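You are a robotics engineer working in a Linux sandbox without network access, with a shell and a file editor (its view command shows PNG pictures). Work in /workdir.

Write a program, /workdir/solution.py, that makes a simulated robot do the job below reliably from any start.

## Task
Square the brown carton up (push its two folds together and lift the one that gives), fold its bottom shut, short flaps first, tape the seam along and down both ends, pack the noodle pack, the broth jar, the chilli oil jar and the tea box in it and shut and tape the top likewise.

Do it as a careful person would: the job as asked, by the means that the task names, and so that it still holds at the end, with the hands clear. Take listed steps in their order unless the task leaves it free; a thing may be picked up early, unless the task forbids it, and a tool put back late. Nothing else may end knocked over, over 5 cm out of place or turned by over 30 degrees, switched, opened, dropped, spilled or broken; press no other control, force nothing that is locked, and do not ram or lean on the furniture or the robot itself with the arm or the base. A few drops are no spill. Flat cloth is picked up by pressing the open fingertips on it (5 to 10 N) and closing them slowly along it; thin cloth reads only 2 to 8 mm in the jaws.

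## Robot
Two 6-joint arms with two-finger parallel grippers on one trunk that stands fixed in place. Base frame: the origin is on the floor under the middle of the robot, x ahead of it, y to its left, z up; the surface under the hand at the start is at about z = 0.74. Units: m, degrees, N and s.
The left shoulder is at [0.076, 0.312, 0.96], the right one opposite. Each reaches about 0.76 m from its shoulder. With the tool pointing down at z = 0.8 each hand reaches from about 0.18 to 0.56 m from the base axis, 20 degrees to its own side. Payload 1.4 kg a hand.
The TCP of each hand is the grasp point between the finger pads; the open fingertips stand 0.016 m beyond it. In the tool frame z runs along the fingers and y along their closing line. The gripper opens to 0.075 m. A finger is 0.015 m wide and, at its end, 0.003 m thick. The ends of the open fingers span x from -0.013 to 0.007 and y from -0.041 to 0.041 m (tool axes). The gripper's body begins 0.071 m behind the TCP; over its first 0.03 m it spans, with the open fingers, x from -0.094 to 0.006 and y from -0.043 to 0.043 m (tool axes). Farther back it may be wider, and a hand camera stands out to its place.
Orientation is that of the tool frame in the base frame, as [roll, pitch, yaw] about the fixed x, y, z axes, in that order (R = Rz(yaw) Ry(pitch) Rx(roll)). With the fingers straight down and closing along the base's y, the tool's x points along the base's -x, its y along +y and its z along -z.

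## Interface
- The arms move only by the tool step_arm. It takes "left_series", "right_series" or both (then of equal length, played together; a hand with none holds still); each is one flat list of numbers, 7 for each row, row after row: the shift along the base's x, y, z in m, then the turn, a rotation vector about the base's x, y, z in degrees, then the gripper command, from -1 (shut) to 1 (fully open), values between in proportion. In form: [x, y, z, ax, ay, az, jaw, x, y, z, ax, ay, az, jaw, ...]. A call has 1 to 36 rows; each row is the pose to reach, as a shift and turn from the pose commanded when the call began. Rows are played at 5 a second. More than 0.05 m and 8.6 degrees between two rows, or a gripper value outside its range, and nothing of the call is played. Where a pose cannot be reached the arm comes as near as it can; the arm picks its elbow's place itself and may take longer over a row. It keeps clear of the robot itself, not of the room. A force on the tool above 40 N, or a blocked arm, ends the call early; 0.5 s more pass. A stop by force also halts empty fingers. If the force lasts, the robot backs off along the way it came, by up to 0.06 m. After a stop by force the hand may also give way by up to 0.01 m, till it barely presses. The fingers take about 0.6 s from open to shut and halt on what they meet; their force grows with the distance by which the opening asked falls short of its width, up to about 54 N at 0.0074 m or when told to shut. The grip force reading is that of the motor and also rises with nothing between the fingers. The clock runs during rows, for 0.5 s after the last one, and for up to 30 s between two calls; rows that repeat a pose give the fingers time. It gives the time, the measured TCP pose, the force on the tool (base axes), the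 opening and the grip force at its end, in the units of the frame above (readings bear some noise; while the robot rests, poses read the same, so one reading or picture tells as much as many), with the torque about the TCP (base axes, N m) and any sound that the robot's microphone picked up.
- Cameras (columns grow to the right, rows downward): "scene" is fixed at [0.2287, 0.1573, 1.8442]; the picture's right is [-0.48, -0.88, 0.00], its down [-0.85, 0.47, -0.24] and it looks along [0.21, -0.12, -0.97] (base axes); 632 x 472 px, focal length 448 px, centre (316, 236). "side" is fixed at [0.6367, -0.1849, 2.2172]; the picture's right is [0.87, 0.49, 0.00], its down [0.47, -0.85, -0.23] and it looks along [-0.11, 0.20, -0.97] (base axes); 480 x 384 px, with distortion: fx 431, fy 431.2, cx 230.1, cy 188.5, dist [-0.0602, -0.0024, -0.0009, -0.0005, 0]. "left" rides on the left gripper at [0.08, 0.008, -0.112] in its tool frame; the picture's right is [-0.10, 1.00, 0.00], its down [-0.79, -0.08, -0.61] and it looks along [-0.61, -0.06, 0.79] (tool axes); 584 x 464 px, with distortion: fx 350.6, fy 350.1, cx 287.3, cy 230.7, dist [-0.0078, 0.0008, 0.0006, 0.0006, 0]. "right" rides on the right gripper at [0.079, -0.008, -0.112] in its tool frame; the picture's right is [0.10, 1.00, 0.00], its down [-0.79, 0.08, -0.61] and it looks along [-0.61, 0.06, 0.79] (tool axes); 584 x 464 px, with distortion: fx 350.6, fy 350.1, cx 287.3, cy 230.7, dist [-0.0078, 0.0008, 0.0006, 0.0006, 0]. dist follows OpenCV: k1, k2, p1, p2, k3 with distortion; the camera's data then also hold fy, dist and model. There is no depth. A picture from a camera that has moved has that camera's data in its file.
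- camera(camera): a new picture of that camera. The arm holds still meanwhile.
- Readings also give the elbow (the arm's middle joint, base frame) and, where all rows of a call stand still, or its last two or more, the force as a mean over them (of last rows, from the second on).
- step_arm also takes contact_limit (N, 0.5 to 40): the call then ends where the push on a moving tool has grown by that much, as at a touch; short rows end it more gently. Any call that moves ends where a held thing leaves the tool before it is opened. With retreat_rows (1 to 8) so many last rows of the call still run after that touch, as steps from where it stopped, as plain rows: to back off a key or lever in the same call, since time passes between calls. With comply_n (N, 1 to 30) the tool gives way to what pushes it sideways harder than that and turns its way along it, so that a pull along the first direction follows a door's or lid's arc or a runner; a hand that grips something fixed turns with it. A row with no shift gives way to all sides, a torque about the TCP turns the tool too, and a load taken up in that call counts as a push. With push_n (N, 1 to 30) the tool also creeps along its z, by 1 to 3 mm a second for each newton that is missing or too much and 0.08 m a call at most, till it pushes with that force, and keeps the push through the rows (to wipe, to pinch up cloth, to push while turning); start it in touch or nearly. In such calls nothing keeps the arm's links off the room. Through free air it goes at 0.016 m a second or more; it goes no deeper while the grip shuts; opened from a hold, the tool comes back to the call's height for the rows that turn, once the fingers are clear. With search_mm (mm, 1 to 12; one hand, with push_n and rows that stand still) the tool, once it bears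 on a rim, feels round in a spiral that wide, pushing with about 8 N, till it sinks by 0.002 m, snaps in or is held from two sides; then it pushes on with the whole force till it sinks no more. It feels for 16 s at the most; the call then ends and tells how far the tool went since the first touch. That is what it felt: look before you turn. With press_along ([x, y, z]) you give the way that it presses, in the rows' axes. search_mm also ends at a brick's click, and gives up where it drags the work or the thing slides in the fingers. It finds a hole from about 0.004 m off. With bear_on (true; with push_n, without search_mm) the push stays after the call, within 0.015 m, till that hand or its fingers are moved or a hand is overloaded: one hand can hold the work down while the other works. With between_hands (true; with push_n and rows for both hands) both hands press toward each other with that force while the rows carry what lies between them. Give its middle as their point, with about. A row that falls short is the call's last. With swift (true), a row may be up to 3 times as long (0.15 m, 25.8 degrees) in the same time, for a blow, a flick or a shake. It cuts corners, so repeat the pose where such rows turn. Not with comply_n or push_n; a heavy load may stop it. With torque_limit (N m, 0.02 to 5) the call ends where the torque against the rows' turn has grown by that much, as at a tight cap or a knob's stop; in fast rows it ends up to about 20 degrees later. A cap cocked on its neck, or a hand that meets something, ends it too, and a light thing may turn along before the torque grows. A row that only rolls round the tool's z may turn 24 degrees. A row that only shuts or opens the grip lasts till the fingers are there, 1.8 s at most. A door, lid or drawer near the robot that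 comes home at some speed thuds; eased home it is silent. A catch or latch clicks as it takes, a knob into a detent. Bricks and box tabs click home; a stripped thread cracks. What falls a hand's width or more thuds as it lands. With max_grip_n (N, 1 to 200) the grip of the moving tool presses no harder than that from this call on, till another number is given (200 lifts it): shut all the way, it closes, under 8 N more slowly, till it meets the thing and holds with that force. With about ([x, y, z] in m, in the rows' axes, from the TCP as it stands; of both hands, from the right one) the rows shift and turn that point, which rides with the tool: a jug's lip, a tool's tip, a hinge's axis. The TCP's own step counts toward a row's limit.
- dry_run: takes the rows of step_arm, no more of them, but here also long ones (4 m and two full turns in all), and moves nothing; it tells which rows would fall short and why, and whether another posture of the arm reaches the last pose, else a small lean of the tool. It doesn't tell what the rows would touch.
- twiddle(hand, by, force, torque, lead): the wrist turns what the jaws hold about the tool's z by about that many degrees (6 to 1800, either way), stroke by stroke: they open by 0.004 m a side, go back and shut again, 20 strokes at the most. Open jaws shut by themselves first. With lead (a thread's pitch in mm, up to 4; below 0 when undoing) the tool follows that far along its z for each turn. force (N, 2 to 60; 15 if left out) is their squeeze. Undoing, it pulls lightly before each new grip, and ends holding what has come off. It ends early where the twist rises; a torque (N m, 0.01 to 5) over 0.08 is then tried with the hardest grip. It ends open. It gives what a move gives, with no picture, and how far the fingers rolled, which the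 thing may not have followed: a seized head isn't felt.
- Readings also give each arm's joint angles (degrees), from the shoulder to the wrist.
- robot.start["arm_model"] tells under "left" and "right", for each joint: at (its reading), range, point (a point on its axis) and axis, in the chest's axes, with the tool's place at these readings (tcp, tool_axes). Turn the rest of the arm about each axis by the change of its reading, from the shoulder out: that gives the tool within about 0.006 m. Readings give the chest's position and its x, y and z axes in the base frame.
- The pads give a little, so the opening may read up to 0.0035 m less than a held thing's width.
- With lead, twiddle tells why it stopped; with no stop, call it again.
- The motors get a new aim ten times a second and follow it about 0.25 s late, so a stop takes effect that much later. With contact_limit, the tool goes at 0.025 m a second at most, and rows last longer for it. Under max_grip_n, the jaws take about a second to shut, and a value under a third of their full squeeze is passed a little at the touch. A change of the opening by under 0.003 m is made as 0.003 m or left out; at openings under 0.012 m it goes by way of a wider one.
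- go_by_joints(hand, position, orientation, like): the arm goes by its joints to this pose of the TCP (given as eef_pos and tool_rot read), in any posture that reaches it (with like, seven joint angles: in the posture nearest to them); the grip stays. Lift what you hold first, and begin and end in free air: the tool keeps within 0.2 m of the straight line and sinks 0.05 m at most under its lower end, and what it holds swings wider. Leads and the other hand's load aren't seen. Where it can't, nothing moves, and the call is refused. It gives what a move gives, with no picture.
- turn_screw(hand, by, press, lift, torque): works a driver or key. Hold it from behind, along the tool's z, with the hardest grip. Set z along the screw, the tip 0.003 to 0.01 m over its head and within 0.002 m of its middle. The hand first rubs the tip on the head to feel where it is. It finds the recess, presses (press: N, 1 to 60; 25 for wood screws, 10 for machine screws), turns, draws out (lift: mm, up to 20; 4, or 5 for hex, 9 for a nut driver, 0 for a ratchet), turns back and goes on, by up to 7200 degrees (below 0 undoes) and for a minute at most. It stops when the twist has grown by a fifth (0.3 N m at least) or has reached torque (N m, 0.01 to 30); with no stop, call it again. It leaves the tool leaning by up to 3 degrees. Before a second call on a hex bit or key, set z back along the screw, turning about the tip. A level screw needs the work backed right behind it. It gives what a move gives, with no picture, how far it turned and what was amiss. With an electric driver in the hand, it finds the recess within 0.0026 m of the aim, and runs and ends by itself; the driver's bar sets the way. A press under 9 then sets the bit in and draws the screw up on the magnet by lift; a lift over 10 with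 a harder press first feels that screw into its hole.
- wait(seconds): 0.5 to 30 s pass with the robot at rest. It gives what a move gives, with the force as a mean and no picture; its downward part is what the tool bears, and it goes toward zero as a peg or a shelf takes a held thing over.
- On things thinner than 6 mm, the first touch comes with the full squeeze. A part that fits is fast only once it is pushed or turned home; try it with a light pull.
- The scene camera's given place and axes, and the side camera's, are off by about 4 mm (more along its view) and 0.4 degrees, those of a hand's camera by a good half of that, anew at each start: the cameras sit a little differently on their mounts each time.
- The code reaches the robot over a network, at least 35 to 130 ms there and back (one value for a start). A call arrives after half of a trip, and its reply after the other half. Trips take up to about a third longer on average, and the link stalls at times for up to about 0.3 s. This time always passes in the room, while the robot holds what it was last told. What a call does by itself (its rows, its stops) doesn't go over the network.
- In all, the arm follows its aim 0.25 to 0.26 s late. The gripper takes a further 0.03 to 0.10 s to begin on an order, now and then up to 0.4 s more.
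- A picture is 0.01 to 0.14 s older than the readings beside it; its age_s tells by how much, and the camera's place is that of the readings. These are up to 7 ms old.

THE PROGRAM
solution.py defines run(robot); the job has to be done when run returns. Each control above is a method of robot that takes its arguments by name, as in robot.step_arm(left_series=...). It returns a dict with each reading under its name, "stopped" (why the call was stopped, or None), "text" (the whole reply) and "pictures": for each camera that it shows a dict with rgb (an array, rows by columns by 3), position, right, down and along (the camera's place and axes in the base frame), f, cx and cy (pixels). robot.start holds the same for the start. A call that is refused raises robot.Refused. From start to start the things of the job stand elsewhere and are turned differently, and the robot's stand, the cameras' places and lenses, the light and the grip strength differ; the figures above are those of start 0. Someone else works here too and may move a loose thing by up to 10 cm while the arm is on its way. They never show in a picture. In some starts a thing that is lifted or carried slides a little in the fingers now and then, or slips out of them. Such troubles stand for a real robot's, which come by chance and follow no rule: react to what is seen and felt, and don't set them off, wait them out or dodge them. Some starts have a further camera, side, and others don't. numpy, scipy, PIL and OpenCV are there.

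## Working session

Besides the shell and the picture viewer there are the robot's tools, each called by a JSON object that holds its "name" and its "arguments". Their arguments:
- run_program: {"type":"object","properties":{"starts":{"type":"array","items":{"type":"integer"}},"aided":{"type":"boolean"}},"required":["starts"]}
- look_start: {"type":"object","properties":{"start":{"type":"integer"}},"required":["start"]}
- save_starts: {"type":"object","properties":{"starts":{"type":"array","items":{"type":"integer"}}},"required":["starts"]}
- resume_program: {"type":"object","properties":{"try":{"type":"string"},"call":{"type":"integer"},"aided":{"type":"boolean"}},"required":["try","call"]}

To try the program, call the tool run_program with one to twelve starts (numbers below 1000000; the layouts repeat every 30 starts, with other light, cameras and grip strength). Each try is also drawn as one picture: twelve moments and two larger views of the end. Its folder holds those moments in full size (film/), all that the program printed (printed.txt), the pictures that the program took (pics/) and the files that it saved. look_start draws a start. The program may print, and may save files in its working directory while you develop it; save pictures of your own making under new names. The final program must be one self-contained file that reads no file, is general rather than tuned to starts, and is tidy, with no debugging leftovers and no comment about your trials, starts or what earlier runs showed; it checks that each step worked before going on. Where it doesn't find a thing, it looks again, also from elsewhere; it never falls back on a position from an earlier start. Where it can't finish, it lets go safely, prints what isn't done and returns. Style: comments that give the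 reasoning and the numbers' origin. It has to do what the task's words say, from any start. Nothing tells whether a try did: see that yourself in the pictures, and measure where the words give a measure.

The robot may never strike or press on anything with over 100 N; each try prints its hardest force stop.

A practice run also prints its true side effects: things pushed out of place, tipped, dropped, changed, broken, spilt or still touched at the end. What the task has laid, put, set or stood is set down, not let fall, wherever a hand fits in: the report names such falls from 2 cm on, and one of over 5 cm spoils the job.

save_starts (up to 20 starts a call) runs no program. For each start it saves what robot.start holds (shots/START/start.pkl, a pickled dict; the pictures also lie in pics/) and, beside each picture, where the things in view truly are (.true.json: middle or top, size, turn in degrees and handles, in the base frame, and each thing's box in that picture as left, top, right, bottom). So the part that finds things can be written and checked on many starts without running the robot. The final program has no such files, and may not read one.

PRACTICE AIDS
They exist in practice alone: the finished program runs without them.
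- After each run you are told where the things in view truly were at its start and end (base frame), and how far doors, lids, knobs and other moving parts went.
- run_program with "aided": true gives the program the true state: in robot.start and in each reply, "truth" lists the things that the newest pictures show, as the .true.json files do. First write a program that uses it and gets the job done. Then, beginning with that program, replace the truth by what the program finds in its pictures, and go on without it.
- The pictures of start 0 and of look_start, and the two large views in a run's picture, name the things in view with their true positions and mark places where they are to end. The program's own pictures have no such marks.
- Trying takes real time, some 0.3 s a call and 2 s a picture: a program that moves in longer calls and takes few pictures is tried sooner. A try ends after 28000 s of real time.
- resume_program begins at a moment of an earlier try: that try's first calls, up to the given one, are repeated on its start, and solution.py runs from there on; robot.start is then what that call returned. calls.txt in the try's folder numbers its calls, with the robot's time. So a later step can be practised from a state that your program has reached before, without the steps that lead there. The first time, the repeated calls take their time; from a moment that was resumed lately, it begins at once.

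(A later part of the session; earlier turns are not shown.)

```bash
cd /workdir; ls src exp dev old; wc -l src/*
```

```text
dev:
col.py
fitload.py
g.py
gunview.py
idf.py
idk.py
img
kin.py
lag.py
lay.py
lib.py
m.py
mont.py
pk.py
rch.py
reach_clasp.py
reach_clasp2.py
reach_roll.py
reach_tape.py
reach_tape2.py
reach_tape3.py
reach_tape4.py
sim.py
strad.py
stub.py
sum.py
sum.txt
t1.py
t2.py
t3.py
t4.py
t5.py
t6.py
v
ws.py
z.py

exp:
q1.py
s1.py
s2.py
s3.py
s4.py

old:
a_geom.py
b_motion.py
c1.py
dev.py
e1.py
e2.py
e3.py
e4.py
e5.py
f1.py
f2.py
f3.py
f4.py
f5.py
kin.py
lib0.py
r1.py
r10.py
r2.py
r3.py
r4.py
r5.py
r6.py
r7.py
r8.py
r9.py
t1.py
t10.py
t11.py
t2.py
t3.py
t4.py
t5.py
t6.py
t7.py
t8.py
t9.py
tl.py
x1.py
x2.py
x3.py
x4.py

src:
a_geom.py
b_motion.py
c_shapes.py
d_vision.py
dev.py
e_plan.py
f_scene.py
g_handle.py
h_carton.py
  183 src/a_geom.py
  257 src/b_motion.py
  191 src/c_shapes.py
  386 src/d_vision.py
  102 src/dev.py
  119 src/e_plan.py
  238 src/f_scene.py
  261 src/g_handle.py
  263 src/h_carton.py
 2000 total
```

```bash
cd /workdir; cat src/h_carton.py; cat exp/s4.py; cat mk
```

```text
# ---------------------------------------------------------------- setting the carton up

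# Where the arms have the most slack: to square the carton, to fold and pack it, and to tape it.
FLAT_AT, FOLD_AT, TAPE_AT = vec(0.42, 0, TABLE), vec(0.35, 0, TABLE), vec(0.48, -0.04, TABLE)
TAPE_YAW = 146                      # the seam then points at the left shoulder


def leaning(out, angle, camera=None):
    """Tool axes with the fingers pointing down and the hand leaning toward a level direction."""
    return tool(-cosd(angle) * Z - sind(angle) * out, out if camera is None else camera)


def from_above(hand, p):
    """Tool axes as nearly upright as the reach to a point on the table allows."""
    back = level(mount(hand.side) - p)
    return leaning(unit(back), np.interp(norm(back), (0.4, 0.6), (5, 27)))


def back_off(scene, shifts):
    """Hands that press on something ease off where they are, then move by given shifts."""
    scene.rig.go({h: [To(h.at, push=0 * Z, time=0.6), To(h.at + shift, speed=0.1)] for h, shift in shifts.items()})


def watch(scene, **free):
    """See where the carton is; its walls' angle and its flaps' may be left open by some degrees."""
    spread = scene.carton.spread.copy()
    spread[SHEAR], spread[BOTTOM:TOP], spread[TOP:] = (free.get(k, 0) for k in ('shear', 'bottom', 'top'))
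    try:
        return scene.locate(scene.carton, spread)
    except Lost:
        hands = [h for h in scene.hands if not h.held]
        scene.rest(*hands)
        return scene.locate(scene.carton, spread, hands)


def drag(scene):
    """Slide the flat carton under two fingertips to the middle, its bottom flaps toward the robot."""
    carton, (left, right) = scene.carton, scene.hands
    spots = block(np.linspace(-0.15, 0.15, 11), np.linspace(-0.09, 0.09, 7), (0,))
    for _ in range(10):
        watch(scene)
        shift, twist = level(FLAT_AT - carton.centre), wrap(-90 - carton.yaw)
        if norm(shift) < 0.02 and abs(twist) < 6:
            return
        # Only the middle has been cleared for swinging it round.
        twist = np.clip(twist, *vec(-1, 1) * (65 if norm(shift) < 0.04 else 10))
        tracks = np.array([level(carton.centre + k * shift, TABLE + 0.008) + spots @ Rz(carton.yaw + k * twist).T
                           for k in np.linspace(0, 1, 5)])
        # The tips grip card only when steep, so they go where they stay near their shoulders,
        # over the table, and far enough apart for the hands.
        far = [np.linalg.norm(tracks[..., :2] - mount(h.side)[:2], axis=2).max(0).clip(0.45)
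               + (0.28 - tracks[..., 0].min(0)).clip(0) * 9 for h in scene.hands]
        apart = (tracks[:, :, None, 1] - tracks[:, None, :, 1]).min(0)
        cost = np.maximum(far[0][:, None], far[1]) + 5 * (0.15 - apart).clip(0) - 0.2 * apart
        ways = {h: tracks[:, k] for h, k in zip(scene.hands, np.unravel_index(cost.argmin(), cost.shape))}
        left.point = right.point = TIP
        scene.reach({h: (w[0] + 0.035 * Z, from_above(h, w[0])) for h, w in ways.items()}, jaw=-1)
        scene.rig.go({h: [To(w[0], speed=0.06), To(push=-7 * Z)] for h, w in ways.items()}, rest=0)
        # Pressed with 7 N, it takes 2.5 N to slide.
        time = max(0.3, *(norm(w[1] - w[0]) / 0.07 for w in ways.values()))
        scene.rig.go({h: [To(b, from_above(h, b), push=-7 * Z + 2.5 * (b - a) / (norm(b - a) + 0.001), time=time)
                          for a, b in zip(w, w[1:])] for h, w in ways.items()})
        back_off(scene, {h: 0.07 * Z + 0.04 * h.sign * Y for h in scene.hands})
        carton.put(carton.centre + shift, carton.yaw + twist)
    raise Stuck('the flat carton cannot be brought to the middle')


def open_out(scene, height):
    """Push the flat carton's folds together and lift the right one; False if it did not give.

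    The right tip meets its fold at a height over the table, on the upper of the two layers. The creases spring back by about 47 degrees, so the walls go on to 135.
    """
    carton, rig, (left, right) = scene.carton, scene.rig, scene.hands
    u, v = Rz(carton.yaw)[:, :2].T
    middle, out = level(carton.centre), {left: -u, right: u}
    folds = {h: middle + (LONG + SHORT) / 2 * out[h] for h in out}
    left.point = right.point = TIP
    scene.reach({h: (level(folds[h] + 0.025 * out[h], TABLE + 0.035),
                     tool(-sind(50) * out[h] + 0.1 * v - cosd(50) * Z, -v)) for h in out}, jaw=-1)
    rig.go({h: [To(level(h.aim, TABLE - 0.002), push=-2 * Z, speed=0.04)] for h in out}, rest=0.4)
    z = {left: left.at[2] + 0.0015, right: right.at[2] + height}
    rig.go({h: [To(level(folds[h] + 0.02 * out[h], z[h]), push=0 * Z)] for h in out})
    rig.settle(left, right, within=0.001)
    rig.go({left: [To(level(folds[left], z[left]), push=4 * u - Z, speed=0.03)],
            right: [To(level(folds[right], z[right]), push=-4 * u, speed=0.03)]}, rest=0.6)
    corner, fold = left.at, right.at
    hinge = fold - SHORT * u

    def arc(angle):
        return hinge + (SHORT - 0.005) * (cosd(angle) * u + sind(angle) * Z) + 0.005 * cosd(min(angle, 90)) * u
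    # Nearly flat, the push has next to no lever, so it starts hard and eases as the walls rise.
    steps = ((0, 19), (7, 19), (14, 17), (22, 12), (30, 8), (42, 4))
    done = rig.go({left: [To(corner, push=force * u - 2 * Z, time=1.2) for _, force in steps],
                   right: [To(arc(angle), push=-force * u, time=1.2) for angle, force in steps]})
    # At 42 degrees the folds are 23 mm nearer; a tip that has slipped off is far from its path.
    nearer = norm(fold - corner) - norm(right.at - left.at)
    if not done or nearer < 0.012 or max(norm(h.at - h.aim) for h in out) > 0.025:
        back_off(scene, {h: 0.06 * Z + 0.03 * out[h] for h in out})
        return False
    rig.go({left: [To(push=2 * u - 2 * Z)],
            right: [To(arc(a), push=-2 * (sind(a) * u - cosd(a) * Z), speed=0.07) for a in range(55, 136, 10)]})
    rig.wait(12)                    # the creases creep for about 10 s
    right.go(*[To(arc(a), push=0 * Z, speed=0.05) for a in range(125, 64, -10)])
    back_off(scene, {h: 0.06 * out[h] + 0.04 * Z for h in out})
    carton.state[SHEAR] = 88
    carton.put(hinge - LONG / 2 * u, carton.yaw)
    return True


def square_up(scene):
    carton = scene.carton
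    for height in (0.006, 0.007, 0.005, 0.008, 0.006, 0.004):
        drag(scene)
        if open_out(scene, height):
            watch(scene, shear=15)
            if carton.state[SHEAR] > 70:
                return
            break
    raise Stuck('the carton does not open out')


def stand_up(scene):
    """Pinch the upper bottom flap and swing the tube onto its top end."""
    carton, (left, right) = scene.carton, scene.hands

    def pinch(frame, pitch):
        # The fingers slant in from the right, which keeps the wrist clear of its ends.
        return frame @ tool(cosd(35) * (Ry(-pitch) @ -Z) + sind(35) * Y, -Y)
    frame = Rz(carton.yaw + 90)
    top = carton.centre + frame @ vec(0, -SHORT / 2 * cosd(carton.state[SHEAR]), HALF[0])
    p, R = top + frame @ vec(-HINGE[0] - 0.05, -0.02, 0.015), pinch(frame, 65)
    right.point = TCP
    scene.travel({left: resting(left), right: right.joints(p - 0.06 * R[:, 2], R)}, jaw=1)
    right.go(To(p, speed=0.06))
    scene.rig.settle(right)
    right.go(To(jaw=-1, time=1), rest=0.6, max_grip_n=20)
    end = FOLD_AT + vec(HALF[0], -0.02, 0.208)
    # It rolls over its far edge, and goes sideways only once it hangs: a drag would shear it.
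    aside = p[1] + 0.005 - end[1]
    right.go(*[To(end + vec(x, y, z), pinch(np.eye(3), pitch), speed=0.08, spin=25) for pitch, x, y, z in (
        (45, -0.035, aside, 0.012), (20, -0.015, aside, 0.04), (0, 0, aside, 0.03), (-3, 0, 0, 0.02))],
        To(end - 0.003 * Z, push=-2 * Z, speed=0.03), rest=0.4)
    right.go(To(right.at, push=0 * Z), To(jaw=opening(0.04), time=0.8), To(right.at - 0.06 * right.R[:, 2], speed=0.08))
    carton.posture = 'bottom up'
    carton.put(FOLD_AT, -90)
    watch(scene, shear=15, bottom=4)


# ---------------------------------------------------------------- the standing carton


def seam(carton):
    """The level directions along the seam, to the left, and across it, away from the robot."""
    along = Rz(wrap(carton.yaw - 90, 180) + 90) @ X
    return along, cross(along, Z)


def cage(scene, place, yaw, diagonal=None):
    """Take two opposite corners between the open fingers and slide the carton to a place.

    Yaw is the seam's heading there. The left hand takes the far corner if the diagonal is 1 and
    the near one if it is -1; by default, that which keeps the hands most nearly side by side.
    """
    carton, rig = scene.carton, scene.rig
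    start, first = level(carton.centre), heading(seam(carton)[0])
    diagonal = diagonal or (1 if first + yaw > 180 else -1)
    # The tips go 20 mm under the walls' top, and the hands lean enough to clear standing flaps.
    z, width = carton.centre[2] + HINGE[1] - 0.02, 0.055

    def hold(hand, k, gap=0.0, skew=0.0):
        now = first + k * (yaw - first)
        frame = Rz(now) @ np.diag([hand.sign, -hand.sign * diagonal, 1])
        # The wrists have slack only when they lean to their own sides, however the corner faces.
        slant = np.clip(diagonal * (now - 90 - 8 * hand.sign), 21, 65)
        corner = frame @ vec(HALF[1] + skew, HALF[0], 0)
        p = corner + frame @ vec(gap - width / 2 * sind(slant), gap - width / 2 * cosd(slant), 0)
        return (level(start + k * (place - start) + p, z), leaning(frame @ Rz(slant) @ X, 49),
                -2.5 * unit(corner))
    # Where the walls are not yet square, the corners stand out along the seam.
    skew = SHORT / 2 * abs(cosd(carton.state[SHEAR]))
    for hand in scene.hands:
        hand.point = TIP - 0.013 * X        # the fingertips' upper edge, which leads
    scene.reach({h: hold(h, 0, 0.02, skew)[:2] for h in scene.hands}, jaw=opening(width))
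    rig.go({h: [To(hold(h, 0, 0, skew)[0], speed=0.05), To(*hold(h, 0), time=1)] for h in scene.hands}, rest=0.4)
    time = max(0.2, norm(level(place - start)) / 0.07 / 4, abs(yaw - first) / 20 / 4)
    rig.go({h: [To(*hold(h, k), time=time) for k in (0.25, 0.5, 0.75, 1)] for h in scene.hands}, rest=0.6)
    back_off(scene, {h: hold(h, 1, 0.025)[0] - hold(h, 1)[0] + 0.015 * Z for h in scene.hands})
    carton.put(place, carton.yaw + yaw - first)


def fold_pair(scene, out, half, axes, until, force):
    """Both hands fold two facing flaps in together, so that their pushes balance, and crease them.

    The left hand's flap is on the side `out` and half is its hinge's distance from the middle;
    axes gives a hand's tool axes at a flap angle. Gives the angle that was reached.
    """
    rig, (left, right) = scene.rig, scene.hands
    centre = scene.carton.centre + HINGE[half > 0.1] * Z

    def arc(hand, angle, gap=0.005):
        # The tips run 56 mm from the hinges, on the flaps' outer faces.
        return (centre + hand.sign * out * (half - 0.056 * sind(angle) + gap * cosd(angle))
                + Z * (0.056 * cosd(angle) + gap * sind(angle)))
    left.point = right.point = TIP
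    scene.reach({h: (arc(h, 0, 0.035), axes(h, 0)) for h in scene.hands})
    rig.go({h: [To(arc(h, 0, 0.01), speed=0.06)] for h in scene.hands})
    now, push = 0, {h: -force * (h.sign * out * cosd(10) + Z * sind(10)) for h in scene.hands}
    for _ in range(20):
        # Each step starts from the force that the last one took, so the soft arms do not lag.
        goal = min(now + 14, until)
        if not rig.go({h: [To(arc(h, goal), axes(h, goal), push=push[h], speed=0.04)] for h in scene.hands}):
            break
        inward, up = half - (left.at - right.at) @ out / 2, (left.at[2] + right.at[2]) / 2 - centre[2]
        radius = np.hypot(inward, up)
        now = np.degrees(np.arctan2(inward, up) + np.arctan(0.005 / radius))
        for h in scene.hands:
            f = turn(10 * h.sign * cross(out, Z)) @ h.force
            push[h] = f * min(1, 14 / norm(f))
        if now > until - 5 or radius < 0.035:
            rig.wait(10)
            break
    rig.go({h: [To(arc(h, a), axes(h, a), push=0 * Z, speed=0.05) for a in np.linspace(goal - 15, 0.4 * goal, 4)]
            + [To(arc(h, 0.4 * goal) + 0.03 * Z + 0.07 * h.sign * out)] for h in scene.hands})
    return now


def fold_shorts(scene, until):
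    along, _ = seam(scene.carton)
    scene.rig.go({h: [To(jaw=opening(0.04))] for h in scene.hands}, rest=0)
    return fold_pair(scene, along, HALF[1], lambda h, a: leaning(h.sign * along, 50 - a / 4.5), until, 3)


def fold_longs(scene):
    """With the seam toward the left shoulder: the left hand reaches over, the right one pushes."""
    along, across = seam(scene.carton)

    def axes(hand, angle):
        if hand is scene.right:
            return leaning(-across, 55 - angle / 4)
        return tool(-Z - np.tan(np.radians(35 - angle / 9)) * across - 0.8 * along, along)
    scene.rig.go({scene.left: [To(jaw=-1)], scene.right: [To(jaw=opening(0.04))]}, rest=0)
    return fold_pair(scene, across, HALF[0], axes, 92, 6)


def fold_bottom(scene):
    carton = scene.carton
    for _ in range(3):
        if carton.state[SHEAR] > 86:
            break
        cage(scene, FOLD_AT, 90, -1)
        carton.state[SHEAR] = 88
        watch(scene, shear=10)
    # Folded to 140 degrees the short flaps stay at about 95, out of the long ones' way.
    print(fold_shorts(scene, 140))
    carton.state[SHEAR], carton.state[BOTTOM + 1:TOP:2] = 90, 95
    watch(scene, bottom=3)
    cage(scene, TAPE_AT, TAPE_YAW)
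    watch(scene, bottom=3)
    print(fold_longs(scene))
    carton.state[BOTTOM:TOP:2] = 53
    watch(scene, bottom=5)


_bo=back_off
def back_off(sc,s): show('off',*s); _bo(sc,s)
def main(sc, extra):
    fold_bottom(sc); checkpoint('creased')
#!/usr/bin/env python3
# mk experiment.py [run_prefix checkpoint]  -> solution.py (library + dev helpers + experiment); all starts of that run are embedded
import sys,glob,pickle
parts=sorted(glob.glob('/workdir/src/[a-y]_*.py'))+['/workdir/src/dev.py']+['/workdir/exp/'+f for f in sys.argv[1].split(',')]
s=''.join(open(f).read() for f in parts); R=[]
for run,ck in zip(sys.argv[2::2],sys.argv[3::2]):
    for f in sorted(glob.glob(f'/workdir/runs/{run}*/ck_{ck}.pkl')):
        b=open(f,'rb').read(); R.append(b.hex()); print('resume',f.split('/')[-2],pickle.loads(b)[0])
if R: s+=f'\nRESUME={R!r}\n'
compile(s,'solution.py','exec'); open('/workdir/solution.py','w').write(s)
```

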